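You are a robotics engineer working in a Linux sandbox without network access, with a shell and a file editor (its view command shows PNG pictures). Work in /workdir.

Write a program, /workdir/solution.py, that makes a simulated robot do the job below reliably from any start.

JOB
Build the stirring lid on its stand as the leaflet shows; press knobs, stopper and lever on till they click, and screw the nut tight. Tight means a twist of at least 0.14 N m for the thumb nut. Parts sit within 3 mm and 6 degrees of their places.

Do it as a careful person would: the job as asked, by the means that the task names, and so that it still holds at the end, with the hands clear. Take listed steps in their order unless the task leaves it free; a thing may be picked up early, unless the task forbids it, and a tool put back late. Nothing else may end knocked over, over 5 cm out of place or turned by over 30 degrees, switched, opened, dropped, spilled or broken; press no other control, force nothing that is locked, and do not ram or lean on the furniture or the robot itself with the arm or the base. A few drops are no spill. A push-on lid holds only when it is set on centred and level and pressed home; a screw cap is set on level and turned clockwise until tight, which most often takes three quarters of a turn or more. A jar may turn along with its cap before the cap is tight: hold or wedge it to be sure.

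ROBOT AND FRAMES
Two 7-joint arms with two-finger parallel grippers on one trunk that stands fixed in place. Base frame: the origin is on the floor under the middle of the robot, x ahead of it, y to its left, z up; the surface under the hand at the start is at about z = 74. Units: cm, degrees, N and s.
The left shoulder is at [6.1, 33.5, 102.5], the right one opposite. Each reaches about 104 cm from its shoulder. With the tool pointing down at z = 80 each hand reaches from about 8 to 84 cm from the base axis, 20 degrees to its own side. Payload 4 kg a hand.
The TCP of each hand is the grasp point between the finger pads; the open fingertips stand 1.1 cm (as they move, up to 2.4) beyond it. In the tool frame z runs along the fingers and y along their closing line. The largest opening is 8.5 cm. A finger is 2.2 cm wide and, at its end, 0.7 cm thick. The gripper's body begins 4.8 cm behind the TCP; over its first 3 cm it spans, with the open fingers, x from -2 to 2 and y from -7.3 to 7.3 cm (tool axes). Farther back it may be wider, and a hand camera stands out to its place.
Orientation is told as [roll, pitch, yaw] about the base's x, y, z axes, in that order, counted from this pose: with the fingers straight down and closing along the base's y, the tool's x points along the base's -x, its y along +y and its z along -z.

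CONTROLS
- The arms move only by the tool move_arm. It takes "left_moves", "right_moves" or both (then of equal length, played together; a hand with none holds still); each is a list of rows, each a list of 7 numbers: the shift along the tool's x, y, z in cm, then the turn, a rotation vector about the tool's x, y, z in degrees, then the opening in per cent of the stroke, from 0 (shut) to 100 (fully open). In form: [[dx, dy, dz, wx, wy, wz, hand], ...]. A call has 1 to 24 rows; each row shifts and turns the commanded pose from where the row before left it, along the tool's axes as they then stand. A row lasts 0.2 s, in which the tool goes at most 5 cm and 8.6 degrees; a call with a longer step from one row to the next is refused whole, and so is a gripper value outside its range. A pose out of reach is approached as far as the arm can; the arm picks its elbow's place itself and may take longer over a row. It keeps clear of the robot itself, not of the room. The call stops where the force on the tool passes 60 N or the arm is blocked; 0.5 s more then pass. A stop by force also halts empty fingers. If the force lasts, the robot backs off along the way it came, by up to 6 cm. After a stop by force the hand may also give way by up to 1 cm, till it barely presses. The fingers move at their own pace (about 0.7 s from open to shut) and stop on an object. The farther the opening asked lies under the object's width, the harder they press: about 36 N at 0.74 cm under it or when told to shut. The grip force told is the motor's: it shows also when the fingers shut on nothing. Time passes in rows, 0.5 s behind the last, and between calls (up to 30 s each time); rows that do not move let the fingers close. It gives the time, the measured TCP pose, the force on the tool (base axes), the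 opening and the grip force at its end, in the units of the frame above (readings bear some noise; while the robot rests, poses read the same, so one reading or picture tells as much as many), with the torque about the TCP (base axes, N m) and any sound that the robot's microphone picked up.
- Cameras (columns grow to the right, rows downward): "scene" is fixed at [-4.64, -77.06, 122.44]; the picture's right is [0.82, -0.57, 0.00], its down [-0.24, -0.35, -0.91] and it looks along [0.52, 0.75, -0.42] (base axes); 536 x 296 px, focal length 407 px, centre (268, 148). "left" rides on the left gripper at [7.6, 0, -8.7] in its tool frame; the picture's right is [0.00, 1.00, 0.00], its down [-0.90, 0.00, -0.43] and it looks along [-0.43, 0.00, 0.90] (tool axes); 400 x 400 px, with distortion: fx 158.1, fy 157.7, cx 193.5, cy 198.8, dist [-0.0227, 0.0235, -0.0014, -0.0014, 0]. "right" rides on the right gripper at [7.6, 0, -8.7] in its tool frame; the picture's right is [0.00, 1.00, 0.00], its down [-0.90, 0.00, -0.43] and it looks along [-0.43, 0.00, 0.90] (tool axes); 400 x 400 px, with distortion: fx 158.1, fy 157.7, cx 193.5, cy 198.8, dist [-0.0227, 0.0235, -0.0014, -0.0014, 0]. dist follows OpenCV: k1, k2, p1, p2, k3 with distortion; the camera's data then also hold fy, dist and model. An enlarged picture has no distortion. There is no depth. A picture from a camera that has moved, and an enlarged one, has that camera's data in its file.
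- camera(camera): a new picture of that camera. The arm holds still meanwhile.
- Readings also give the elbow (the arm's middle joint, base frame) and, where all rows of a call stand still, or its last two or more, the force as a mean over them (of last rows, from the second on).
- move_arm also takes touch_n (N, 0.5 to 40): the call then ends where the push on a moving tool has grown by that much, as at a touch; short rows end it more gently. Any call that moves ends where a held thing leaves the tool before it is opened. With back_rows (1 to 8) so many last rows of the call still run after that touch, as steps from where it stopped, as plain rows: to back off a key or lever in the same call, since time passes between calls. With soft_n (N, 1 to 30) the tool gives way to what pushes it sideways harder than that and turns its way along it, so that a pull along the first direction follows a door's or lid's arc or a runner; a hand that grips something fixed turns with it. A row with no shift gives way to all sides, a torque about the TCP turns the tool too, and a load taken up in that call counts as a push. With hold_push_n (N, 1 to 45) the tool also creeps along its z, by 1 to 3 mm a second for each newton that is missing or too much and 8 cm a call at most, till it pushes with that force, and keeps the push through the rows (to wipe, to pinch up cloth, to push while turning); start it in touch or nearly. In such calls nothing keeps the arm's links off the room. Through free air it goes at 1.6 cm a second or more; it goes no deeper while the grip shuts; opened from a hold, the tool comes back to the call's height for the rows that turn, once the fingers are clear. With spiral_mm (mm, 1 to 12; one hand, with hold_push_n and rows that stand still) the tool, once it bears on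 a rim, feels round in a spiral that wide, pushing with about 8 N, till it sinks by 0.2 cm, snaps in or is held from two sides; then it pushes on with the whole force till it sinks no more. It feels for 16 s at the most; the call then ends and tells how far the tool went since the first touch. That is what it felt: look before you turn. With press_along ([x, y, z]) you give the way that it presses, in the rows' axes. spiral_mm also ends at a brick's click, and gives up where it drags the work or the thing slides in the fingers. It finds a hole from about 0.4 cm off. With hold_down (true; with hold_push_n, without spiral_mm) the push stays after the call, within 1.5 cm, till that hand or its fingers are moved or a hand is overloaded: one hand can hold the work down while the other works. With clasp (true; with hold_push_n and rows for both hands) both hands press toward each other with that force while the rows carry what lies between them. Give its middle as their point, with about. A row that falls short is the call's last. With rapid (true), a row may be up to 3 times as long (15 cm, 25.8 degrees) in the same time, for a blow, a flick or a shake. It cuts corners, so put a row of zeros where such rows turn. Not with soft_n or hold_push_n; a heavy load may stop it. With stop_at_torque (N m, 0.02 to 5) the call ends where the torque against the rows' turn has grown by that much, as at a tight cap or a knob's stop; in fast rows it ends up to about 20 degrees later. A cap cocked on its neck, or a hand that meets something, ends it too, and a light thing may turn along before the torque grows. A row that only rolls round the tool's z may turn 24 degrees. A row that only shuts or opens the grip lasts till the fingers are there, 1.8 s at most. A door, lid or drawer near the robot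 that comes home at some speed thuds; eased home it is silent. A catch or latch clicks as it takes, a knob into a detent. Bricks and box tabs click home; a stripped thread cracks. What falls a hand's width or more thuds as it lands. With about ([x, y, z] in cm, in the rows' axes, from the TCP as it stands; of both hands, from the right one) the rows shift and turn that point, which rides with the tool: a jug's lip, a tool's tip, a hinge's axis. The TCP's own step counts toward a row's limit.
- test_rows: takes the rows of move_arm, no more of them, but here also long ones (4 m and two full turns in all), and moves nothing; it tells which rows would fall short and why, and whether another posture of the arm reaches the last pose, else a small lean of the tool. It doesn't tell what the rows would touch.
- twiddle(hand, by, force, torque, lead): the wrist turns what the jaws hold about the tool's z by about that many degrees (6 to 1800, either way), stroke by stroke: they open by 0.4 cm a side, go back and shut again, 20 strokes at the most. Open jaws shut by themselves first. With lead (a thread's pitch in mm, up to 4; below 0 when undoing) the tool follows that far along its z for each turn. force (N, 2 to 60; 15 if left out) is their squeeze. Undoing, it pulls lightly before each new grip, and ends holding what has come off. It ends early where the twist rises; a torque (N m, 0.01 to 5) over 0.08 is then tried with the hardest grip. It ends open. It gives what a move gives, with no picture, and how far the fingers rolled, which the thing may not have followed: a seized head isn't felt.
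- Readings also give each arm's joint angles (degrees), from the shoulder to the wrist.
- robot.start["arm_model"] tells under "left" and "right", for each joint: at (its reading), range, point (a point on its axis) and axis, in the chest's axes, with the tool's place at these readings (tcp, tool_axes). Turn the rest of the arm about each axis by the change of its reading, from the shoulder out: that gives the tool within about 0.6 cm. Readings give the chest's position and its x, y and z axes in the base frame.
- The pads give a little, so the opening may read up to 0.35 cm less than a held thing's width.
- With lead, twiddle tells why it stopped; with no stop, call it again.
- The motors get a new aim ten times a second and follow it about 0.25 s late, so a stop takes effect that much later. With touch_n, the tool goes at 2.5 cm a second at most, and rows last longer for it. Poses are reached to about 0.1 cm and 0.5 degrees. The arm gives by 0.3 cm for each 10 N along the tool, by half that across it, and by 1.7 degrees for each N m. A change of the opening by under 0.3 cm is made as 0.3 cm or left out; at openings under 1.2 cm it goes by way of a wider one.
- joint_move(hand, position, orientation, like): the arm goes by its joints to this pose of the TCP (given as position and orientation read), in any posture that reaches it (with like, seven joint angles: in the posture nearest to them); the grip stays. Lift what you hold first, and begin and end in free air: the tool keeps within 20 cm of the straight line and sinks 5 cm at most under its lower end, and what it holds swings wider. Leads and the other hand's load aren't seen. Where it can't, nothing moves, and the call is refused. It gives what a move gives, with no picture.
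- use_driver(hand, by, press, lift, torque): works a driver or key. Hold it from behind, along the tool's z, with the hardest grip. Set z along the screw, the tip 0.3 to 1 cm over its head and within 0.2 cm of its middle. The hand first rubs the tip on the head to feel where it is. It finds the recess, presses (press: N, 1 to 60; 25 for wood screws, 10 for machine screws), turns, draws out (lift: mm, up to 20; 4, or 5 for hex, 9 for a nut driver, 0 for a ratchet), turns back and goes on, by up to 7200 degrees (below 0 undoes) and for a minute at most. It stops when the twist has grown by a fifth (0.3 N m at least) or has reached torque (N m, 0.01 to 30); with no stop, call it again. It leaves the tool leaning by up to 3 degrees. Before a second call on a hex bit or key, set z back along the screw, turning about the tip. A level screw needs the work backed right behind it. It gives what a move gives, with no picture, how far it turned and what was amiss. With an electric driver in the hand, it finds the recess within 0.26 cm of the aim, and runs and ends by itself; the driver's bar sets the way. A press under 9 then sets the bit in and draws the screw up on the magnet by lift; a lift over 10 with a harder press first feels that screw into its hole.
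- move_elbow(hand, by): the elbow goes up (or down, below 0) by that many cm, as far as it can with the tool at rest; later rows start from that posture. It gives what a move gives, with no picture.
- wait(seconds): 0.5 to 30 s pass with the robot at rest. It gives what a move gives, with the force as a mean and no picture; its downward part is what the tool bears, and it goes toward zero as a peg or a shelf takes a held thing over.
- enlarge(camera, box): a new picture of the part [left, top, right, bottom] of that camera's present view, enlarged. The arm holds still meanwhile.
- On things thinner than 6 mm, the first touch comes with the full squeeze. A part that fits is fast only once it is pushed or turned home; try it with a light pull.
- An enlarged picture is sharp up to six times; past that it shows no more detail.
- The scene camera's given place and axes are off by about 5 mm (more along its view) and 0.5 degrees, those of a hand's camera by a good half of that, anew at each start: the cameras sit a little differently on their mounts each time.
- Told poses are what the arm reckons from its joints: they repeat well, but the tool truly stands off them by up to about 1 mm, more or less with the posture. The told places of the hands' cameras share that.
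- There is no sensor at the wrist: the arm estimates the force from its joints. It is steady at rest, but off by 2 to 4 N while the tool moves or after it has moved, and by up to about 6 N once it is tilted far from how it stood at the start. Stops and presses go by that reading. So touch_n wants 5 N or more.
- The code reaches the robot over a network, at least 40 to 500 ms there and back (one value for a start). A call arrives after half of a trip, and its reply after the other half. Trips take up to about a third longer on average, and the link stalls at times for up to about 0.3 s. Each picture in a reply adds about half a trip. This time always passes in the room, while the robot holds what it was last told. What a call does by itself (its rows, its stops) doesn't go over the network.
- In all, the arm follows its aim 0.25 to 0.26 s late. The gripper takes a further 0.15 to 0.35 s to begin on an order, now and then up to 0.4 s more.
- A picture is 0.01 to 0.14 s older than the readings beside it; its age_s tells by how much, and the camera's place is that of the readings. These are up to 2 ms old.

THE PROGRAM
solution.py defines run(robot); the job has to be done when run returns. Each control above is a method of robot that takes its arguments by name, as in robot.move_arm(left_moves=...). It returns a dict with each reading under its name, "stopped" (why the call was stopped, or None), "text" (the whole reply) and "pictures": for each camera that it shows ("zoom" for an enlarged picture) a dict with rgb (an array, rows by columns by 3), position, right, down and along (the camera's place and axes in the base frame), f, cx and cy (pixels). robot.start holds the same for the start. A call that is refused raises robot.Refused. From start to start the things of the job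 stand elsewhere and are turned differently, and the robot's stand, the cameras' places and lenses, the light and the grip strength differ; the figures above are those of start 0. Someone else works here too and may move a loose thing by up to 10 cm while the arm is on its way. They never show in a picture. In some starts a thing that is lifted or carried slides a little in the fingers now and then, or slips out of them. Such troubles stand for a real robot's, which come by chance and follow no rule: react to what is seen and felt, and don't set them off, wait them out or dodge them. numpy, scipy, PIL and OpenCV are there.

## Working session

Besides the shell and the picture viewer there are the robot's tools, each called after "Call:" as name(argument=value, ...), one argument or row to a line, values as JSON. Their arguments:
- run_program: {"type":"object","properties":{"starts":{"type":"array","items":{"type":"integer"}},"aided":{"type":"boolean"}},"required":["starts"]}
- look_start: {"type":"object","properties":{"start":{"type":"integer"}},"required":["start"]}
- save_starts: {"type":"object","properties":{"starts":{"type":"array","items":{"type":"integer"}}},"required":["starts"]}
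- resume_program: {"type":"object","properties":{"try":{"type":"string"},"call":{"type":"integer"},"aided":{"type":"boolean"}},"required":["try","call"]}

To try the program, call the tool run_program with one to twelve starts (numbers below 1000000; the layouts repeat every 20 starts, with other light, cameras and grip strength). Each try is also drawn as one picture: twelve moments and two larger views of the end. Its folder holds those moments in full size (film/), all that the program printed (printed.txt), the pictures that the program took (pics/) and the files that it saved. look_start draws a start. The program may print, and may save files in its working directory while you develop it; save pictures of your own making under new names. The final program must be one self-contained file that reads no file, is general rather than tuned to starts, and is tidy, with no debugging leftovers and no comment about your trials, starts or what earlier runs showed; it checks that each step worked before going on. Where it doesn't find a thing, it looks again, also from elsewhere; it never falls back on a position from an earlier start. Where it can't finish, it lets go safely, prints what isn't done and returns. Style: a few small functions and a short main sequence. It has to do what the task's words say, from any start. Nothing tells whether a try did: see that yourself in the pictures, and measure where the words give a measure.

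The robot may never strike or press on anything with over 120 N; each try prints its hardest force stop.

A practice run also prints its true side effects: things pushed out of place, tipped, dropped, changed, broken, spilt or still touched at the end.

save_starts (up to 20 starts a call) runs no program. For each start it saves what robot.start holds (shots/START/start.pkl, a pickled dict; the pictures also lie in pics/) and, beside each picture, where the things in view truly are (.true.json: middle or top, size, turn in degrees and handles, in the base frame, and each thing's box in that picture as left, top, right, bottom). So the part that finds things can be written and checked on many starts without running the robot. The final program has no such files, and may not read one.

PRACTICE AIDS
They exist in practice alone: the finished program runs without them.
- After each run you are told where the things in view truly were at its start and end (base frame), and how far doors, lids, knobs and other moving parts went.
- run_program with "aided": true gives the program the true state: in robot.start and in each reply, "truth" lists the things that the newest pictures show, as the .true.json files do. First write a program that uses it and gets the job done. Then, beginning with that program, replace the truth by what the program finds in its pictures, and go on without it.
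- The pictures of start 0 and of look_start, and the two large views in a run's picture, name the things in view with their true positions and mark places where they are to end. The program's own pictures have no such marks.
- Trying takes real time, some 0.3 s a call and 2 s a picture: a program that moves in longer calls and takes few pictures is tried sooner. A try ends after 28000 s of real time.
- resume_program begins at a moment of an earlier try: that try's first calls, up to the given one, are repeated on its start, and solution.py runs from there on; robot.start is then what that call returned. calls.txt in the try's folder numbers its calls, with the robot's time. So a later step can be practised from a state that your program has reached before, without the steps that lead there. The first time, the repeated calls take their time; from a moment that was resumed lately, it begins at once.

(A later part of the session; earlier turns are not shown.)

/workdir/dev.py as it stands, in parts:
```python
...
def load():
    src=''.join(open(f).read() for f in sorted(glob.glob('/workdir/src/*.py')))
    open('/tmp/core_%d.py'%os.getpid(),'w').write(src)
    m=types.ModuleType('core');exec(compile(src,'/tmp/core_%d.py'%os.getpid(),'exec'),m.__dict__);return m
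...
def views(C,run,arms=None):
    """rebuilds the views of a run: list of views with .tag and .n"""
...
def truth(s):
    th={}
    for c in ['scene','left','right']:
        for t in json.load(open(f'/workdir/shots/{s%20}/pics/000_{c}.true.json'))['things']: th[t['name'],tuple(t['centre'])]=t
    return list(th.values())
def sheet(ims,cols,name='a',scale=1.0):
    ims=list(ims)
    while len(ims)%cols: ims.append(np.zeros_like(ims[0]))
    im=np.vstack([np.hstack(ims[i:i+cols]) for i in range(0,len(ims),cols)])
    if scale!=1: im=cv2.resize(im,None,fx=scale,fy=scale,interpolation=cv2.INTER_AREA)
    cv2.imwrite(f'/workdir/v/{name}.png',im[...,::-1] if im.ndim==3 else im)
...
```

```bash
cd /workdir && cat src/c_view.py src/d_arm.py
```

```text
# ----------------------------------------------------------------------------------------- seeing

def ramp(value, none, full):
    return np.clip((value - none) / (full - none), 0, 1)


def tint(name, red, blue, light):
    """How much pixels look like a colour, from log(red / green), log(blue / green) and relative brightness."""
    warmth = red - blue
    if name == "blue":
        return ramp(-warmth, 0.35, 0.7)
    if name == "green":
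        return ramp(-red, 0.1, 0.35) * ramp(-blue, 0.0, 0.2)
    if name == "red":
        return ramp(red + blue, 0.15, 0.5) * ramp(red, 0.3, 0.55)
    if name == "orange":
        return ramp(warmth, 0.85, 1.2) * ramp(red, 0.25, 0.4) * ramp(-blue, 0.3, 0.55)
    if name in ("yellow", "gold coil"):
        return ramp(-blue - 1.6 * red, 0.05, 0.25) * ramp(red, -0.15, -0.05)
    if name == "wood":
        return ramp(warmth, 0.35, 0.6)
    neutral = ramp(abs(warmth), 0.3, 0.1)
    if name in ("white", "steel coil"):
        return neutral * ramp(light, -0.5, 0.2)
    if name == "slate":
        return ramp(warmth, 0.1, -0.1) * ramp(light, 0.5, 0.2)
    return ramp(warmth, 0.3, 0.05) * ramp(light, 0.1, -0.3)


class View:
    """A picture with the place of its camera."""

    def __init__(self, picture, arm):
        self.rgb = picture["rgb"]
        self.smooth = cv2.GaussianBlur(self.rgb.astype(np.float32), (0, 0), 0.8)
        self.arm, self.tool, self.width = arm, arm.pose, arm.width
        self.told = frame(picture["right"], picture["down"], picture["along"], picture["position"])
        self.focal = picture["f"]
        self.centre = np.array([picture["cx"], picture["cy"]])
        self.tints = {}

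    @property
    def camera(self):
        return self.told @ self.arm.mount

    def project(self, points):
        seen = apply(inverse(self.camera), points)
        return self.centre + self.focal * seen[..., :2] / np.maximum(seen[..., 2:], 1e-3)

    def scale(self, point):
        """Pixels to a cm at a point."""
        return self.focal / max(apply(inverse(self.camera), point)[2], 1.0)

    def holds(self, pixels, margin=0.0):
        return ((pixels > margin) & (pixels < np.array(self.rgb.shape[1::-1]) - 1 - margin)).all(axis=-1)

    def likeness(self, colour):
        if colour not in self.tints:
            logs = np.log(self.smooth * self.arm.balance + 6).astype(np.float32)
            light = logs.mean(axis=2)
            found = tint(colour, logs[..., 0] - logs[..., 1], logs[..., 2] - logs[..., 1], light - np.median(light))
            if colour.endswith("coil"):
                size = 2 * int(self.focal / 120) + 3
                found = cv2.morphologyEx(found, cv2.MORPH_CLOSE, cv2.getStructuringElement(cv2.MORPH_ELLIPSE, (size, size)))
            self.tints[colour] = cv2.GaussianBlur(found, (0, 0), 0.8)
        return self.tints[colour]


def sample(image, pixels):
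    return cv2.remap(image, pixels.astype(np.float32), None, cv2.INTER_LINEAR, borderMode=cv2.BORDER_REPLICATE)


def find_edges(shape, pose, view, reach, blockers=()):
    """Looks across the outline for the picture's edges: model points, pixels, normals and strengths."""
    eye = view.camera[:3, 3]
    index, outward = shape.outline(apply(inverse(pose), eye))
    points = apply(pose, shape.points[index])
    pixels = view.project(points)
    keep = view.holds(pixels, 4)
    for other, other_pose in blockers:
        keep &= other.entries(apply(inverse(other_pose), eye), apply(inverse(other_pose), points)).min(axis=1) > 0.998
    index, outward, points, pixels = index[keep], outward[keep], points[keep], pixels[keep]
    if not len(index):
        return np.zeros((0, 3)), pixels, pixels, np.zeros(0)
    normals = unit(view.project(points + 0.01 * shape.tangents[index] @ pose[:3, :3].T) - pixels)[:, ::-1] * [1, -1]
    normals *= np.sign(((view.project(points + 0.01 * outward @ pose[:3, :3].T) - pixels) * normals).sum(axis=1))[:, None]
    reach = max(reach * view.scale(points.mean(axis=0)), 2.5)
    steps = np.arange(-int(reach) - 4, int(reach) + 5)
    across = pixels[:, None] + steps[:, None] * normals[:, None]
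    like = np.zeros(across.shape[:2])
    for colour in set(shape.point_colours[index]):
        mine = shape.point_colours[index] == colour
        like[mine] = sample(view.likeness(colour), across[mine])
    beside = 1.2 * normals[:, None, ::-1] * [1, -1]
    profile = sum(sample(view.smooth, across + side * beside) for side in (-1, 0, 1)) / 3
    slope = np.linalg.norm(profile[:, 4:-2] - profile[:, 2:-4], axis=2)
    drop = np.clip(like[:, :-6] + like[:, 1:-5] - like[:, 5:-1] - like[:, 6:], 0, None) / 2
    if shape.point_colours[index[0]].endswith("coil"):
        slope = 60 * np.clip(like[:, 2:-4] - like[:, 4:-2], 0, None)
    score = np.sqrt(slope) * drop * np.exp(-0.5 * (steps[3:-3] / reach) ** 2)
    peaks = (slope[:, 1:-1] >= slope[:, :-2]) & (slope[:, 1:-1] > slope[:, 2:])
    rows, best = np.arange(len(index)), (score[:, 1:-1] * peaks).argmax(axis=1) + 1
    before, peak, after = (slope[rows, best + side] for side in (-1, 0, 1))
    offset = steps[3:-3][best] + np.clip(0.5 * (before - after) / np.minimum(before - 2 * peak + after, -1e-6), -1, 1)
    strength = ramp(drop[rows, best], 0.05, 0.4) * ramp(peak, 2, 8) * peaks[rows, best - 1]
    return shape.points[index], pixels + offset[:, None] * normals, normals, strength


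def settle(misses, weights, tolerances, step, spread):
    """Robust least squares: the step that brings the misses to nothing, held near zero within the spread."""
    for _ in range(4):
        now = misses(step)
        slopes = np.column_stack([(misses(step + 0.01 * way) - now) / 0.01 for way in np.eye(len(step))])
        trust = weights / (1 + (now / tolerances) ** 2) ** 2
        normal = slopes.T @ (trust[:, None] * slopes) + np.diag(spread ** -2.0)
        step = step - np.linalg.solve(normal, slopes.T @ (trust * now) + step / spread ** 2)
    return step


FREE = (1.0, 1.0, 1.0, 15.0, 15.0, 15.0)
LEVEL = (1.0, 1.0, 1.0, 0.01, 0.01, 15.0)


def fit(shape, pose, views, spread=FREE, axes=None, reach=0.4, blockers=()):
    """Moves a shape till its outline lies on the pictures' edges; gives the pose and the share that agrees."""
    pivot = placed(np.eye(4) if axes is None else axes, apply(pose, shape.middle))
    local = inverse(pivot) @ pose
    scales = [view.scale(pivot[:3, 3]) for view in views]
    step = np.zeros(6)

    def misses(step):
        now = stepped(pivot, step) @ local
        return np.concatenate([((view.project(apply(now, points)) - pixels) * normals).sum(axis=1)
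                               for view, (points, pixels, normals, _) in zip(views, edges)])

    for span in (reach, reach * 0.6, reach * 0.35, 0.1, 0.06):
        edges = [find_edges(shape, stepped(pivot, step) @ local, view, span, blockers) for view in views]
        counts = [len(edge[3]) for edge in edges]
        if sum(counts) < 8:
            return pose, 0.0
        strength = np.concatenate([edge[3] for edge in edges])
        tolerances = np.maximum(0.6 * span * np.repeat(scales, counts), 1.0)
        step = settle(misses, strength * 60 / np.maximum(np.repeat(counts, counts), 40), tolerances, step, np.array(spread))
    return stepped(pivot, step) @ local, float(np.mean(strength * (abs(misses(step)) < 1.5 * tolerances)))


# ------------------------------------------------------------------------------------------- arms

STROKE = 8.5
DOWN = np.diag([-1.0, 1.0, -1.0, 1.0])
CAMERA = frame(Y, [-0.9026, 0, -0.4304], [-0.4304, 0, 0.9026], [7.6, 0, -8.7])


class Kinematics:
    """Postures of a seven-joint arm, from the robot's own model of it."""

    def __init__(self, model, chest, outward):
        self.points = np.array(model["point"]) + chest
        self.axes = np.array(model["axis"])
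        self.at = np.array(model["at"])
        self.range = np.array(model["range"])
        self.tool = frame(*model["tool_axes"], np.array(model["tcp"]) + chest)
        self.outward = outward
        straight = self.links(np.zeros(7))
        axes = np.array([link[:3, :3] @ axis for link, axis in zip(straight, self.axes)])
        self.signs = np.sign(np.where(np.arange(7) % 2, axes[:, 1], axes[:, 2]))
        self.straight_tool = (straight[-1] @ self.tool)[:3, :3]
        self.shoulder = np.r_[self.points[0, :2], self.points[1, 2]]
        ends = [self.shoulder, self.points[3], self.points[5], self.tool[:3, 3]]
        self.lengths = np.linalg.norm(np.diff(ends, axis=0), axis=1)

    def links(self, joints):
        moves = [shift(*point) @ turn(unit(axis), change) @ shift(*-point)
                 for point, axis, change in zip(self.points, self.axes, joints - self.at)]
        return list(itertools.accumulate(moves, np.matmul))

    def postures(self, tool):
        """The elbow-up postures that reach a pose, and how awkward each is."""
        upper, fore, hand = self.lengths
        wrist = tool[:3, 3] - hand * tool[:3, 2]
        span = np.linalg.norm(wrist - self.shoulder)
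        if not 1.0 + abs(upper - fore) < span < upper + fore - 1.5:
            return np.zeros((0, 7)), np.zeros(0)
        along = unit(wrist - self.shoulder)
        side = unit(np.cross(Z, along))
        foot = (span ** 2 + upper ** 2 - fore ** 2) / (2 * span)
        swivel = np.arange(-30.0, 51.0, 5.0)
        out = (np.outer(np.cos(np.radians(swivel)), np.cross(along, side))
               + np.outer(np.sin(np.radians(swivel)), side * self.outward))
        elbow = foot * along + np.sqrt(upper ** 2 - foot ** 2) * out
        z = unit(elbow)
        y = unit(np.cross(z, span * along - elbow))
        arm = np.stack([np.cross(y, z), y, z], axis=2)
        bend = angle(elbow[0], span * along - elbow[0])
        hand = (arm @ turn(Y, bend)[:3, :3]).transpose(0, 2, 1) @ tool[:3, :3] @ self.straight_tool.T
        joints = self.signs * np.column_stack([euler_zyz(arm), np.full(len(z), bend), euler_zyz(hand)])
        room = np.minimum(joints - self.range[:, 0], self.range[:, 1] - joints)
        room = np.column_stack([room + [0, 0, 0, 3, 0, 0, 0], abs(joints[:, 5]) - 8])
        cost = (np.clip(1 - room / 25, 0, None) ** 2).sum(axis=1) * 3 + ((swivel - 5) / 40) ** 2
        sideways = (self.shoulder + elbow)[:, 1] * self.outward
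        good = (room.min(axis=1) > 7) & (sideways < 50) & (sideways > -8)
        return joints[good], cost[good]


def euler_zyz(turns):
    return np.degrees(np.column_stack([np.arctan2(turns[:, 1, 2], turns[:, 0, 2]),
                                       np.arccos(np.clip(turns[:, 2, 2], -1, 1)),
                                       np.arctan2(turns[:, 2, 1], -turns[:, 2, 0])]))


class Arm:
    """One arm with its gripper and its camera."""

    def __init__(self, robot, side, readings):
        self.robot, self.side, self.readings = robot, side, readings
        self.outward = 1 if side == "left" else -1
        self.kinematics = Kinematics(robot.start["arm_model"][side], robot.start["chest position"], self.outward)
        self.opening = STROKE
        self.mount = np.eye(4)

    def reading(self, name):
        return np.array(self.readings[f"{self.side}_{name}"])

    @property
    def pose(self):
        tool = np.eye(4)
        tool[:3, :3] = Rotation.from_euler("xyz", self.reading("orientation"), degrees=True).as_matrix()
        return placed(tool @ DOWN, self.reading("position"))

    @property
    def width(self):
        return float(self.reading("gripper_width"))

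    def call(self, name, **arguments):
        reply = getattr(self.robot, name)(**arguments)
        self.readings.update(reply)
        return reply

    def rows(self, steps, **options):
        """Plays steps of the tool; gives the last reply."""
        rows = [[*map(float, step), 100 * self.opening / STROKE] for step in steps]
        for first in range(0, len(rows), 24):
            reply = self.call("move_arm", **{f"{self.side}_moves": rows[first:first + 24]}, **options)
            if reply["stopped"]:
                break
        return reply

    def move(self, *goals, pace=4.0, **options):
        """Goes in straight lines through the goals, at most `pace` cm a row, and comes to rest."""
        steps, now = [], self.pose
        for goal in goals:
            start, whole = now, difference(now, goal)
            count = int(max(np.linalg.norm(whole[:3]) / pace, np.linalg.norm(whole[3:]) / 8.0)) + 1
            for done in range(1, count + 1):
                after = stepped(start, whole * done / count)
                steps.append(difference(now, after))
                now = after
        return self.rows(steps + [np.zeros(6)], **options)

    def grip(self, opening):
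        self.opening = float(np.clip(opening, 0, STROKE))
        return self.rows([np.zeros(6)])

    def posture(self, tool):
        """The best posture for a pose and its cost, or None if the pose is out of reach."""
        joints, cost = self.kinematics.postures(tool)
        if not len(joints):
            return None
        cost = cost + (((joints - self.reading("joint angles")) / 200) ** 2).sum(axis=1)
        return joints[cost.argmin()], cost.min()

    def swing_to(self, tool, joints):
        angles = Rotation.from_matrix((tool @ DOWN)[:3, :3]).as_euler("xyz", degrees=True)
        return self.call("joint_move", hand=self.side, position=tool[:3, 3].tolist(),
                         orientation=angles.tolist(), like=joints.tolist())

    def look(self, point, radius):
        """An enlarged picture of what lies within the radius of a point."""
        seen = apply(inverse(self.pose @ CAMERA @ self.mount), point)
        slope = seen[:2] / seen[2]
        half = np.clip(158 * radius / seen[2] * np.sqrt(1 + slope @ slope), 33, 199)
        middle = np.clip([193.5, 198.8] + 158 * slope, half, 400 - half)
        box = [int(round(edge)) for edge in (*(middle - half), *(middle + half))]
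        return View(self.call("enlarge", camera=self.side, box=box)["pictures"]["zoom"], self)
```

```bash
cd /workdir && cat dev.py collect.py truths.py; ls runs; ls v | head -100
```

```text
"""development helpers (not part of the solution)"""
import glob,json,pickle,time,os,sys,types
import numpy as np,cv2
def load():
    src=''.join(open(f).read() for f in sorted(glob.glob('/workdir/src/*.py')))
    open('/tmp/core_%d.py'%os.getpid(),'w').write(src)
    m=types.ModuleType('core');exec(compile(src,'/tmp/core_%d.py'%os.getpid(),'exec'),m.__dict__);return m
class Tap:
    """logs every call; keeps what is needed to rebuild the views"""
    def __init__(s,robot,n0=0):
        s._r=robot;s.start=robot.start;s.Refused=robot.Refused;s.n=n0;s.tag='';s.log=open('calls.log','w');s.meta=[];s.last=dict(robot.start)
    def __getattr__(s,name):
        def f(**kw):
            t=time.time();s.n+=1
            short={k:(v if not k.endswith('moves') else (len(v),np.round(np.sum(v,0)[:6],2).tolist(),round(v[-1][6],1))) for k,v in kw.items()}
            short={k:(np.round(v,1).tolist() if k in('position','orientation','like') else v) for k,v in short.items()}
            try: r=getattr(s._r,name)(**kw)
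            except s.Refused as e:
                print(s.n,s.tag,name,short,'REFUSED',e,file=s.log,flush=True);raise
            s.last.update(r)
            side=kw.get('hand') or kw.get('camera') or ('left' if 'left_moves' in kw else 'right')
            if name in('enlarge','camera'):
                s.meta.append(dict(n=s.n,tag=s.tag,side=side,read={k:v for k,v in s.last.items() if k.startswith(side+'_')},truth=r.get('truth')))
                print(s.n,s.tag,name,short,'%.1fs'%(time.time()-t),file=s.log,flush=True)
            else:
                extra=[l for l in r['text'].split('\n') if not l.startswith(('left_','right_','time','chest','stopped')) and 'joints allow' not in l]
                print(s.n,s.tag,name,short,'->',r.get('time'),*[r.get(side+'_'+k) for k in('position','orientation','force','moment','gripper_width','grasp_force','joint angles')],r['stopped'] or '',*extra,'%.1fs'%(time.time()-t),file=s.log,flush=True)
            return r
        return f
    def save(s):
        pickle.dump(s.meta,open('meta.pkl','wb'))
class FakeArm:
    def __init__(s,side): s.side=side;s.mount=np.eye(4);s.balance=np.ones(3)
def views(C,run,arms=None):
    """rebuilds the views of a run: list of views with .tag and .n"""
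    arms=arms or {k:FakeArm(k) for k in('left','right')};out=[]
    M=pickle.load(open(run+'/meta.pkl','rb'))
    F=sorted(glob.glob(run+'/pics/*_zoom.json'),key=lambda f:int(os.path.basename(f).split('_')[0]))[-len(M):]
    for m,f in zip(M,F):
        f=[f]
        if m['side']=='scene': continue
        p=json.load(open(f[0]));p['rgb']=cv2.imread(f[0][:-4]+'png')[...,::-1].copy()
        a=arms[m['side']];r=m['read'];T=np.eye(4)
        T[:3,:3]=C.Rotation.from_euler('xyz',r[a.side+'_orientation'],degrees=True).as_matrix()
        a.pose=C.placed(T@C.DOWN,r[a.side+'_position']);a.width=r[a.side+'_gripper_width']
        v=C.View(p,a);v.tag=m['tag'];v.n=m['n'];v.truth=m.get('truth');out.append(v)
    return out,arms
def truth(s):
    th={}
    for c in ['scene','left','right']:
        for t in json.load(open(f'/workdir/shots/{s%20}/pics/000_{c}.true.json'))['things']: th[t['name'],tuple(t['centre'])]=t
    return list(th.values())
def sheet(ims,cols,name='a',scale=1.0):
    ims=list(ims)
    while len(ims)%cols: ims.append(np.zeros_like(ims[0]))
    im=np.vstack([np.hstack(ims[i:i+cols]) for i in range(0,len(ims),cols)])
    if scale!=1: im=cv2.resize(im,None,fx=scale,fy=scale,interpolation=cv2.INTER_AREA)
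    cv2.imwrite(f'/workdir/v/{name}.png',im[...,::-1] if im.ndim==3 else im)
def overlay(C,view,items,zoom=2,crop=None,allEdges=False,gamma=1.0):
    """items: (shape,pose[,colour]); crop=(world point, radius cm) -> 400x400 tile"""
    if crop is None: x0,y0,size=0,0,view.rgb.shape[1];out=size*zoom
    else:
        c=view.project(np.array(crop[0],float));r=crop[1]*view.scale(np.array(crop[0],float));x0,y0,size=c[0]-r,c[1]-r,2*r;out=200*zoom
    k=out/size
    im=cv2.warpAffine(view.rgb,np.array([[k,0,-x0*k],[0,k,-y0*k]]),(out,out),flags=cv2.INTER_CUBIC)
    if gamma!=1: im=(255*(im/255.)**gamma).astype('u1')
    for it in items:
        shape,pose=it[:2];col=it[2] if len(it)>2 else (255,0,255)
        eye=C.apply(C.inverse(pose),view.camera[:3,3])
        if allEdges:
            f=(shape.faces*C.unit(shape.points-eye)[:,None]).sum(2)<0
            i=np.flatnonzero((f[:,0]!=f[:,1])|(f.all(1)&((shape.faces[:,0]*shape.faces[:,1]).sum(1)<.85)))
            i=i[shape.entries(eye,shape.points[i]).min(1)>.998]
        else: i=shape.outline(eye)[0]
        for p in (view.project(C.apply(pose,shape.points[i]))-[x0,y0])*k:
            if abs(p).max()<1e4: cv2.circle(im,(int(p[0]*8),int(p[1]*8)),7,col,-1,cv2.LINE_AA,3)
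    return im
def rectify(C,view,pose,xs,ys,res=40,grid=True):
    """the picture seen on the plane z=0 of pose"""
    u,v=np.meshgrid(np.arange(xs[0],xs[1],1/res),np.arange(ys[1],ys[0],-1/res))
    im=cv2.remap(view.rgb,view.project(C.apply(pose,np.stack([u,v,0*u],-1))).astype('f4'),None,cv2.INTER_CUBIC)
    if grid:
        for x in range(int(np.ceil(xs[0])),int(xs[1])+1):
            for y in range(int(np.ceil(ys[0])),int(ys[1])+1):
                cv2.circle(im,(int(round((x-xs[0])*res)),int(round((ys[1]-y)*res))),1+(x%5==0 and y%5==0),(255,0,255),-1)
    return im
import dev,numpy as np
C=dev.load()
from types import SimpleNamespace
def viewpoint(a,target,d,dist,yaws=range(-180,180,15),pitches=(0,-15,15,-30,30),zmin=80):
    d=C.unit(np.array(d,float));eye=np.array(target)+dist*d;best=None
    for yaw in yaws:
        for p in pitches:
            T=C.turn(C.Z,yaw)@C.turn(C.Y,p)@C.DOWN
            s=T[:3,:3].T@-d;fw=np.degrees(np.arctan2(-s[0],s[2]));sw=np.degrees(np.arcsin(s[1]))
            if not(-10<fw<27 and abs(sw)<35): continue
            T=C.placed(T,eye-T[:3,:3]@C.CAMERA[:3,3])
            if T[2,3]<zmin: continue
            r=a.posture(T)
            if r is None: continue
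            c=r[1]+np.linalg.norm(C.difference(a.pose,T)[3:])/60+abs(p)/30
            if best is None or c<best[0]: best=c,T
def travel(a,T,top=96):
    j,_=a.posture(T);now=a.pose
    if np.abs(j-a.reading('joint angles')).max()<45 and C.distance(now,T)<25 and abs(j[6])<145:
        return a.move(T)
    up=C.placed(now,[*now[:2,3],max(top,now[2,3])]);over=C.placed(T,[*T[:2,3],max(top,T[2,3])])
    if now[2,3]<top: a.move(up)
    try: a.swing_to(over,(a.posture(over) or (j,))[0])
    except a.robot.Refused as e: print('refused',e); a.move(over)
    a.move(T)
def run(robot):
    import os;SEED=int(os.getcwd().split('start')[-1])
    r=dev.Tap(robot);rd=dict(robot.start);L,R=C.Arm(r,'left',rd),C.Arm(r,'right',rd)
    try:
        th={}
        for t in dev.truth(SEED): th.setdefault(t['name'],[]).append(np.array(t['centre']))
        w=th['thrust washer'][0];S=np.array([w[0]+.5,w[1]+15.5,74])
        for a,o in((L,R),(R,L)):
            travel(o,C.shift(38,42*o.outward,108)@C.DOWN)
            travel(a,C.shift(48,12*a.outward,108)@C.DOWN)
            r.tag='over';a.look(a.pose[:3,3]-[4,0,34],40)
            for y in(-4.5,4.5):
                r.tag='finger';a.look(C.apply(a.pose,[1,y,0]),1)
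            for yaw,d in((-60,[0,0,1]),(0,[-.6,0,1]),(0,[0,.5,1]),(0,[0,-.5,1]),(60,[.3,0,1]),(120,[0,.3,1])):
                T=viewpoint(a,S+[0,0,5],d,24,yaws=[yaw,yaw+15,yaw-15],zmin=88)
                if T is None: print('none',yaw);continue
                travel(a,T);r.tag='stand';a.look(S+[0,0,4],12)
            if a is L:
                for dy in(-6,6):
                    travel(a,viewpoint(a,S+[-4,30,0],[0,dy,30],31,zmin=92))
                    r.tag='leftboard';a.look(S+[-4,30,1],19)
                for k,rad in(('pouring lid',10),('stirring paddle',8),('link frame',6)):
                    P=th[k][0]
                    for d in([-.3,-.35,1],[-.3,.35,1]):
                        T=viewpoint(a,P,d,22,zmin=92) 
                        if T is None: T=viewpoint(a,P,d,28,zmin=92)
                        travel(a,T);r.tag=k;a.look(P,rad)
            else:
                for dy in(7,-7):
                    travel(a,viewpoint(a,S+[-5,-24,0],[0,dy,30],31,zmin=92))
                    for dx in(-8,8):
                        for dy2 in(-9,9):
                            r.tag='rightboard';a.look(S+[-5+dx,-24+dy2,1],10.5)
                for k,Ps in th.items():
                    if k in('pouring lid','stirring paddle','link frame','lid stand','stirring lid leaflet'): continue
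                    for P in Ps:
                        for d in([-.15,-.4,1],[-.15,.4,1])+(([-.7,0,1],[.5,0,1]) if k in('clamp knob','thumb nut','shaft seal') and abs(P[2]-76.2)>.05 and abs(P[2]-75.6)>.05 else ()):
                            T=viewpoint(a,P,d,19,zmin=86 if P[1]+d[1]*17>S[1]-22 else 80)
                            if T is None: T=viewpoint(a,P,d,22,zmin=86)
                            if T is None: print('no view',k);continue
                            travel(a,T);r.tag=k;a.look(P,4.2)
    finally: r.save()
import json,glob,sys
for s in range(20):
    th={}
    L=[]
    for c in ['scene','left','right']:
        for t in json.load(open(f'shots/{s}/pics/000_{c}.true.json'))['things']:
            k=(t['name'],tuple(t['centre']))
            if k not in th: th[k]=t
    print('START',s,len(th))
    for k in sorted(th):
        t=th[k]; print('  ',t['name'],t['centre'],t['size'],t['yaw'],t['tilt'],t['foot_top_z'],{a:b for a,b in t.items() if a not in('name','centre','size','yaw','tilt','foot_top_z','box')} or '')
002_start1
003_start0
004_start0
005_start0
006_start0
007_start0
008_start0
009_start1
009_start11
009_start13
009_start14
009_start16
009_start2
009_start4
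009_start7
a.png
b.png
c.png
leaf.png
leaf_s.png
```

View /workdir/v/leaf_s.png

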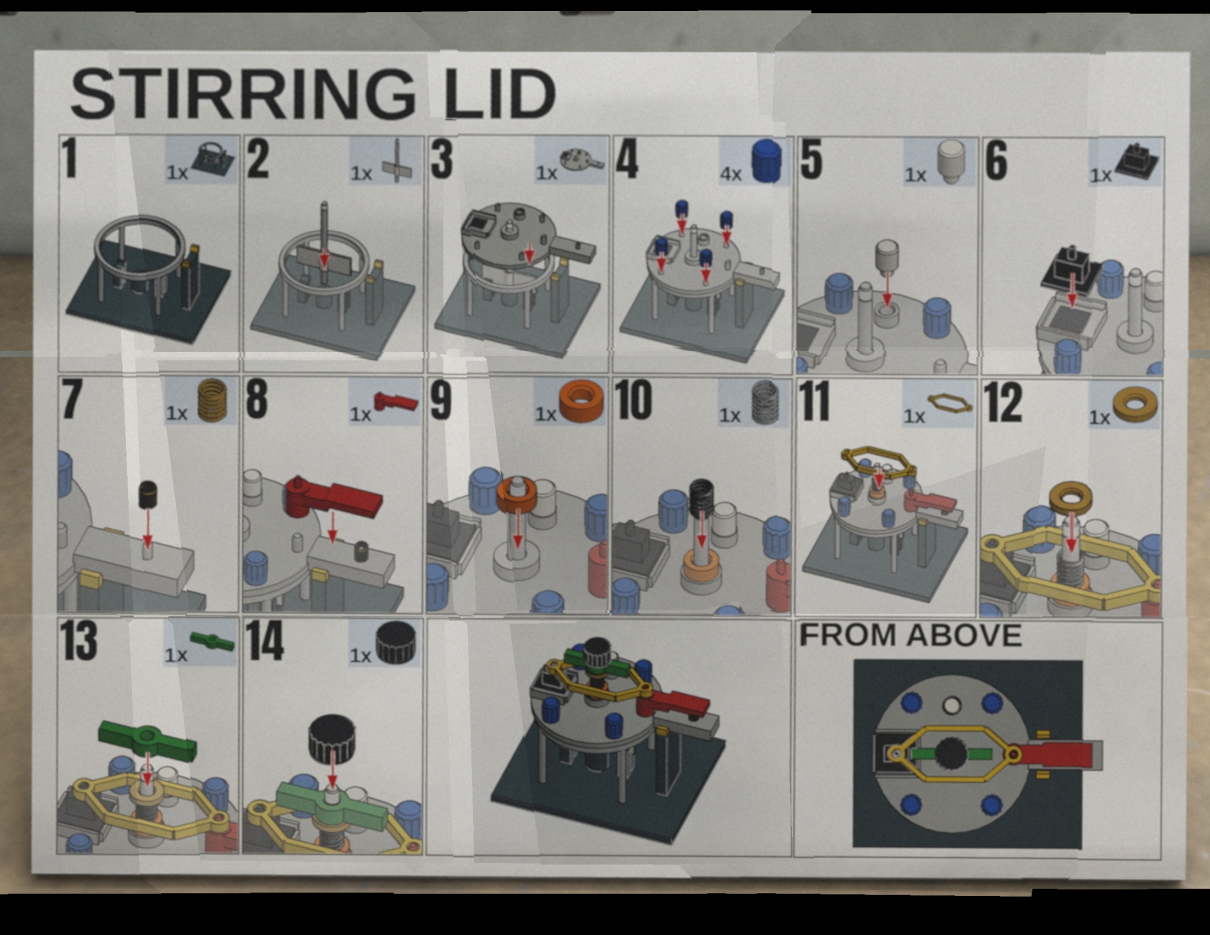

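View /workdir/start0/pics/000_scene.png

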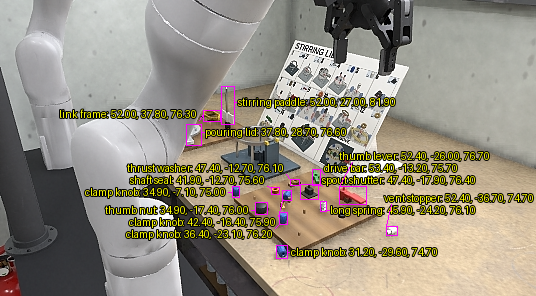

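```bash
cd /workdir && cat t1.py && python3 - <<'E'
import dev,collections
C=dev.load()
V,arms=dev.views(C,'runs/008_start0')
print([(i,v.tag,v.arm.side[0]) for i,v in enumerate(V)])
for t in dev.truth(0): print(t)
E
```

```text
import dev,numpy as np,cv2
C=dev.load()
from scipy.optimize import least_squares
np.set_printoptions(precision=2,suppress=True,linewidth=150)
# ring + base plate first
def stand(p):
    return C.Shape(C.hoop('white',p[0],p[1],p[2],p[3])+[C.block('slate',(p[4],p[4]+17),(-7,7),(0,p[5]),.08)],.4)
V,arms=dev.views(C,'runs/008_start0')
T=C.shift(47.9,4.3,74)@C.turn(C.Z,-90)
S=stand([5.2,5.9,7.2,7.8,-7,.8])
vs=[v for v in V if v.tag=='stand' and v.arm.side=='right']
dev.sheet([dev.overlay(C,v,[(S,T)],zoom=1) for v in vs]+[np.dstack([255*vs[i].likeness(c)]*3).astype('u1') for i in (0,1) for c in('white','slate','yellow')],6)
[(0, 'over', 'l'), (1, 'finger', 'l'), (2, 'finger', 'l'), (3, 'stand', 'l'), (4, 'stand', 'l'), (5, 'stand', 'l'), (6, 'stand', 'l'), (7, 'stand', 'l'), (8, 'stand', 'l'), (9, 'leftboard', 'l'), (10, 'leftboard', 'l'), (11, 'pouring lid', 'l'), (12, 'pouring lid', 'l'), (13, 'stirring paddle', 'l'), (14, 'stirring paddle', 'l'), (15, 'link frame', 'l'), (16, 'link frame', 'l'), (17, 'over', 'r'), (18, 'finger', 'r'), (19, 'finger', 'r'), (20, 'stand', 'r'), (21, 'stand', 'r'), (22, 'stand', 'r'), (23, 'stand', 'r'), (24, 'stand', 'r'), (25, 'stand', 'r'), (26, 'rightboard', 'r'), (27, 'rightboard', 'r'), (28, 'rightboard', 'r'), (29, 'rightboard', 'r'), (30, 'rightboard', 'r'), (31, 'rightboard', 'r'), (32, 'rightboard', 'r'), (33, 'rightboard', 'r'), (34, 'spout shutter', 'r'), (35, 'spout shutter', 'r'), (36, 'short spring', 'r'), (37, 'short spring', 'r'), (38, 'shaft seal', 'r'), (39, 'shaft seal', 'r'), (40, 'long spring', 'r'),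 (41, 'long spring', 'r'), (42, 'thrust washer', 'r'), (43, 'thrust washer', 'r'), (44, 'drive bar', 'r'), (45, 'drive bar', 'r'), (46, 'clamp knob', 'r'), (47, 'clamp knob', 'r'), (48, 'clamp knob', 'r'), (49, 'clamp knob', 'r'), (50, 'clamp knob', 'r'), (51, 'clamp knob', 'r'), (52, 'clamp knob', 'r'), (53, 'clamp knob', 'r'), (54, 'vent stopper', 'r'), (55, 'vent stopper', 'r'), (56, 'thumb lever', 'r'), (57, 'thumb lever', 'r'), (58, 'thumb nut', 'r'), (59, 'thumb nut', 'r')]
{'name': 'stirring paddle', 'centre': [52.0, 27.0, 81.9], 'size': [7.2, 1.2, 13.5], 'yaw': -90.0, 'tilt': 0, 'foot_top_z': [75.2, 88.7]}
{'name': 'pouring lid', 'centre': [37.8, 28.7, 76.6], 'size': [17.1, 11.8, 2.8], 'yaw': -100.0, 'tilt': 0, 'foot_top_z': [75.2, 78.0]}
{'name': 'spout shutter', 'centre': [47.4, -17.9, 76.4], 'size': [3.0, 2.8, 2.5], 'yaw': -90.0, 'tilt': 0, 'foot_top_z': [75.2, 77.7], 'box': [248, 172, 260, 182]}
{'name': 'short spring', 'centre': [39.4, -18.8, 75.8], 'size': [1.0, 1.0, 1.2], 'yaw': -166.0, 'tilt': 0, 'foot_top_z': [75.2, 76.3]}
{'name': 'link frame', 'centre': [52.0, 37.8, 76.3], 'size': [10.0, 4.2, 0.7], 'yaw': -90.0, 'tilt': 0, 'foot_top_z': [76.0, 76.7]}
{'name': 'shaft seal', 'centre': [41.9, -12.7, 75.6], 'size': [1.9, 1.9, 0.8], 'yaw': -90.0, 'tilt': 0, 'foot_top_z': [75.2, 76.0], 'box': [272, 154, 281, 161]}
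{'name': 'long spring', 'centre': [45.9, -24.2, 76.1], 'size': [1.4, 1.4, 1.8], 'yaw': -135.0, 'tilt': 0, 'foot_top_z': [75.2, 77.0], 'box': [229, 169, 235, 176]}
{'name': 'thrust washer', 'centre': [47.4, -12.7, 76.1], 'size': [2.1, 2.1, 0.4], 'yaw': -90.0, 'tilt': 0, 'foot_top_z': [75.9, 76.3], 'box': [269, 174, 277, 182]}
{'name': 'drive bar', 'centre': [53.4, -13.2, 75.7], 'size': [6.0, 1.8, 1.0], 'yaw': -123.0, 'tilt': 0, 'foot_top_z': [75.2, 76.2], 'box': [257, 191, 275, 204]}
{'name': 'clamp knob', 'centre': [34.9, -7.1, 75.0], 'size': [1.5, 1.5, 2.0], 'yaw': 96.0, 'tilt': 0, 'foot_top_z': [74.0, 75.9], 'box': [299, 125, 310, 132]}
{'name': 'clamp knob', 'centre': [42.4, -16.4, 75.9], 'size': [1.5, 1.5, 2.0], 'yaw': 35.0, 'tilt': 90, 'foot_top_z': [75.2, 76.7], 'box': [259, 155, 267, 164]}
{'name': 'clamp knob', 'centre': [36.4, -23.1, 76.2], 'size': [1.5, 1.5, 2.0], 'yaw': -90.0, 'tilt': 0, 'foot_top_z': [75.2, 77.1], 'box': [237, 131, 245, 138]}
{'name': 'clamp knob', 'centre': [31.2, -29.6, 74.7], 'size': [1.5, 1.5, 2.0], 'yaw': 162.0, 'tilt': 90, 'foot_top_z': [73.7, 75.8], 'box': [210, 106, 220, 115]}
{'name': 'vent stopper', 'centre': [52.4, -36.7, 74.7], 'size': [1.3, 1.3, 2.2], 'yaw': -90.0, 'tilt': 90, 'foot_top_z': [73.7, 75.6], 'box': [184, 189, 189, 196]}
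{'name': 'thumb lever', 'centre': [52.4, -26.0, 76.7], 'size': [6.6, 1.8, 3.0], 'yaw': -90.0, 'tilt': 0, 'foot_top_z': [75.2, 78.2], 'box': [212, 191, 236, 200]}
{'name': 'thumb nut', 'centre': [34.9, -17.4, 76.0], 'size': [2.4, 2.4, 1.7], 'yaw': -65.0, 'tilt': 0, 'foot_top_z': [75.2, 76.9], 'box': [259, 123, 271, 134]}
```

```bash
cd /workdir && python3 - <<'E'
import dev,collections,numpy as np
C=dev.load()
V,arms=dev.views(C,'runs/008_start0')
dev.sheet([V[i].rgb for i in (20,21,22,23,24,25,9,10,11,12,13,14)],4,'a')
E
```

```text
(no output)
```

View /workdir/v/a.png

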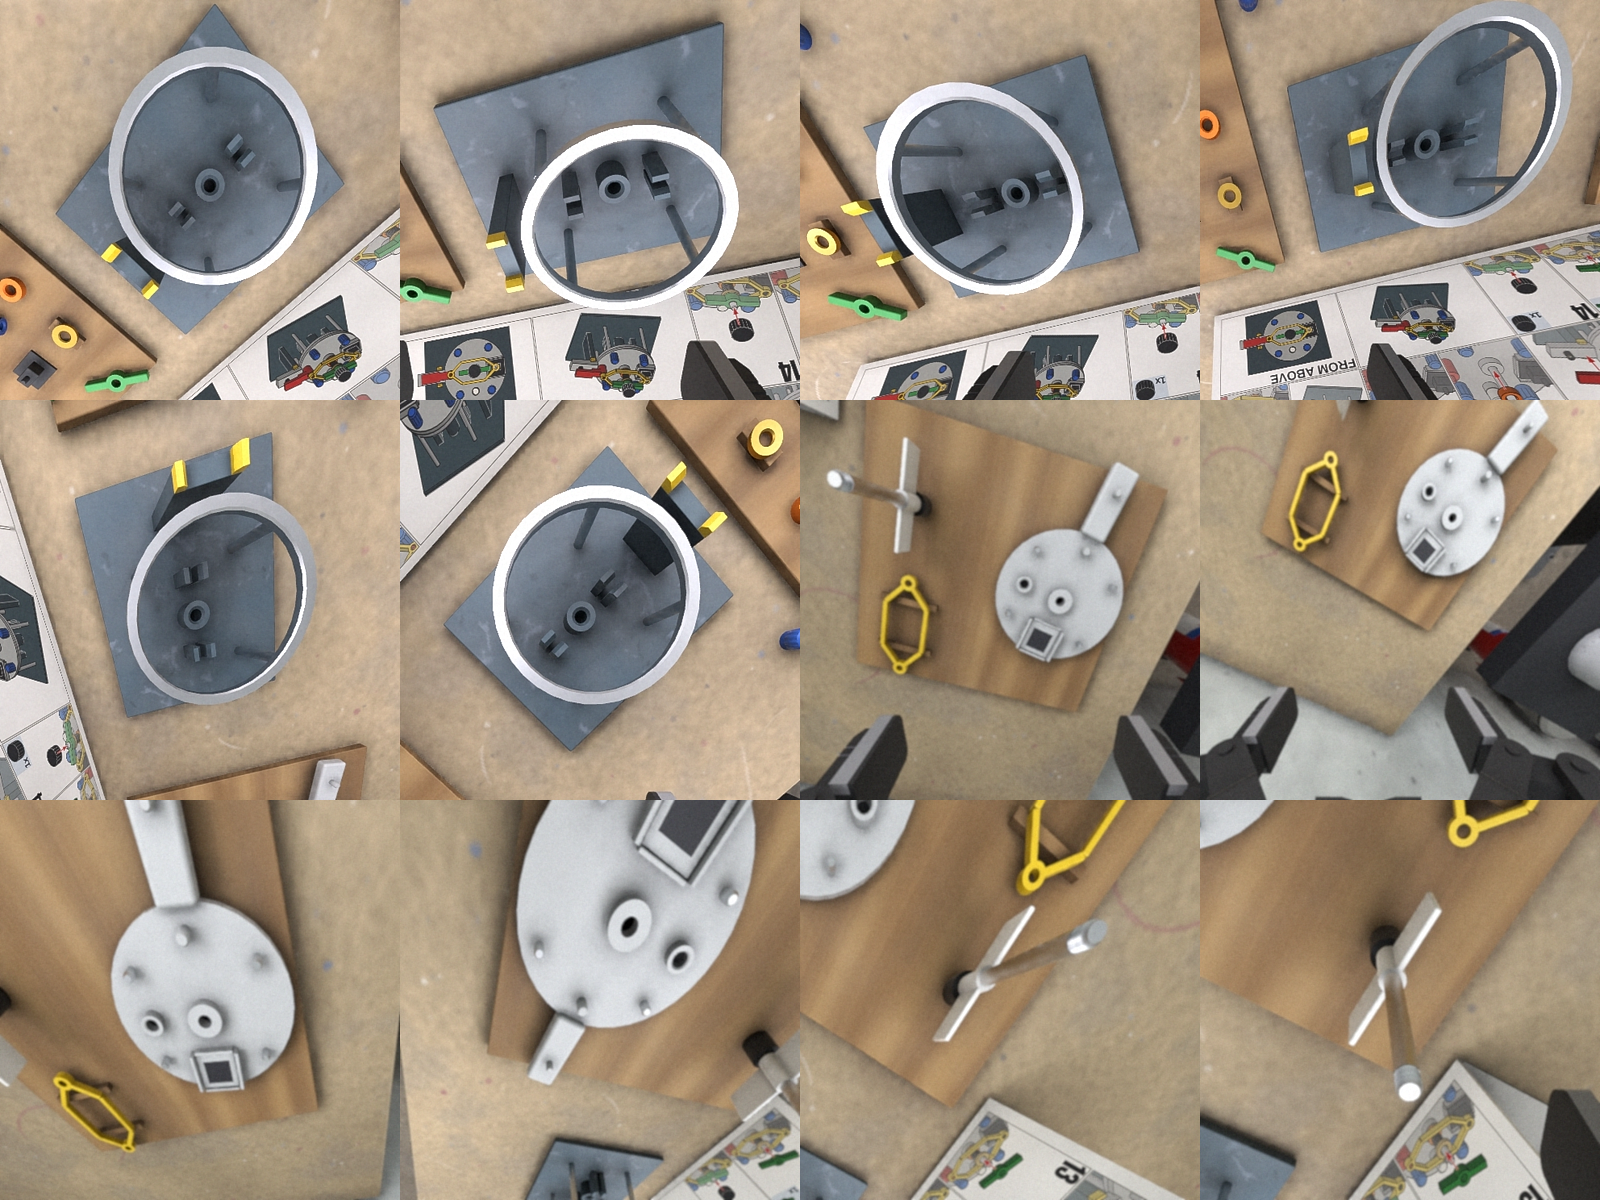

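```bash
cd /workdir && python3 - <<'E'
import dev,collections,numpy as np,pickle
C=dev.load()
V,arms=dev.views(C,'runs/008_start0')
dev.sheet([V[i].rgb for i in (34,35,36,37,38,40,41,42,44,46,48,50,52,54,55,56,57,58,59,15)],5,'a')
for r in ('005','006'):
    d=pickle.load(open(f'runs/{r}_start0/parts.pkl','rb'));print(type(d),len(d)); 
    if isinstance(d,dict): print(list(d.keys()))
    else: print([type(x) for x in d[:3]], [x[0] if isinstance(x,(tuple,list)) else list(x.keys()) for x in d][:60])
E
```

```text
<class 'dict'> 42
[('R', 0), ('shutter', 0), ('sspring', 0), ('seal', 0), ('lspring', 0), ('washer', 0), ('bar', 0), ('k1', 0), ('k2', 0), ('k3', 0), ('k4', 0), ('stopper', 0), ('lever', 0), ('nut', 0), ('R', 1), ('shutter', 1), ('sspring', 1), ('seal', 1), ('lspring', 1), ('washer', 1), ('bar', 1), ('k1', 1), ('k2', 1), ('k3', 1), ('k4', 1), ('stopper', 1), ('lever', 1), ('nut', 1), ('R', 2), ('shutter', 2), ('sspring', 2), ('seal', 2), ('lspring', 2), ('washer', 2), ('bar', 2), ('k1', 2), ('k2', 2), ('k3', 2), ('k4', 2), ('stopper', 2), ('lever', 2), ('nut', 2)]
<class 'dict'> 24
[('S', 0), ('S2', 0), ('S3', 0), ('S', 1), ('S2', 1), ('S3', 1), ('S', 2), ('S2', 2), ('S3', 2), ('L', 0), ('L2', 0), ('P', 0), ('P2', 0), ('F', 0), ('L', 1), ('L2', 1), ('P', 1), ('P2', 1), ('F', 1), ('L', 2), ('L2', 2), ('P', 2), ('P2', 2), ('F', 2)]
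```

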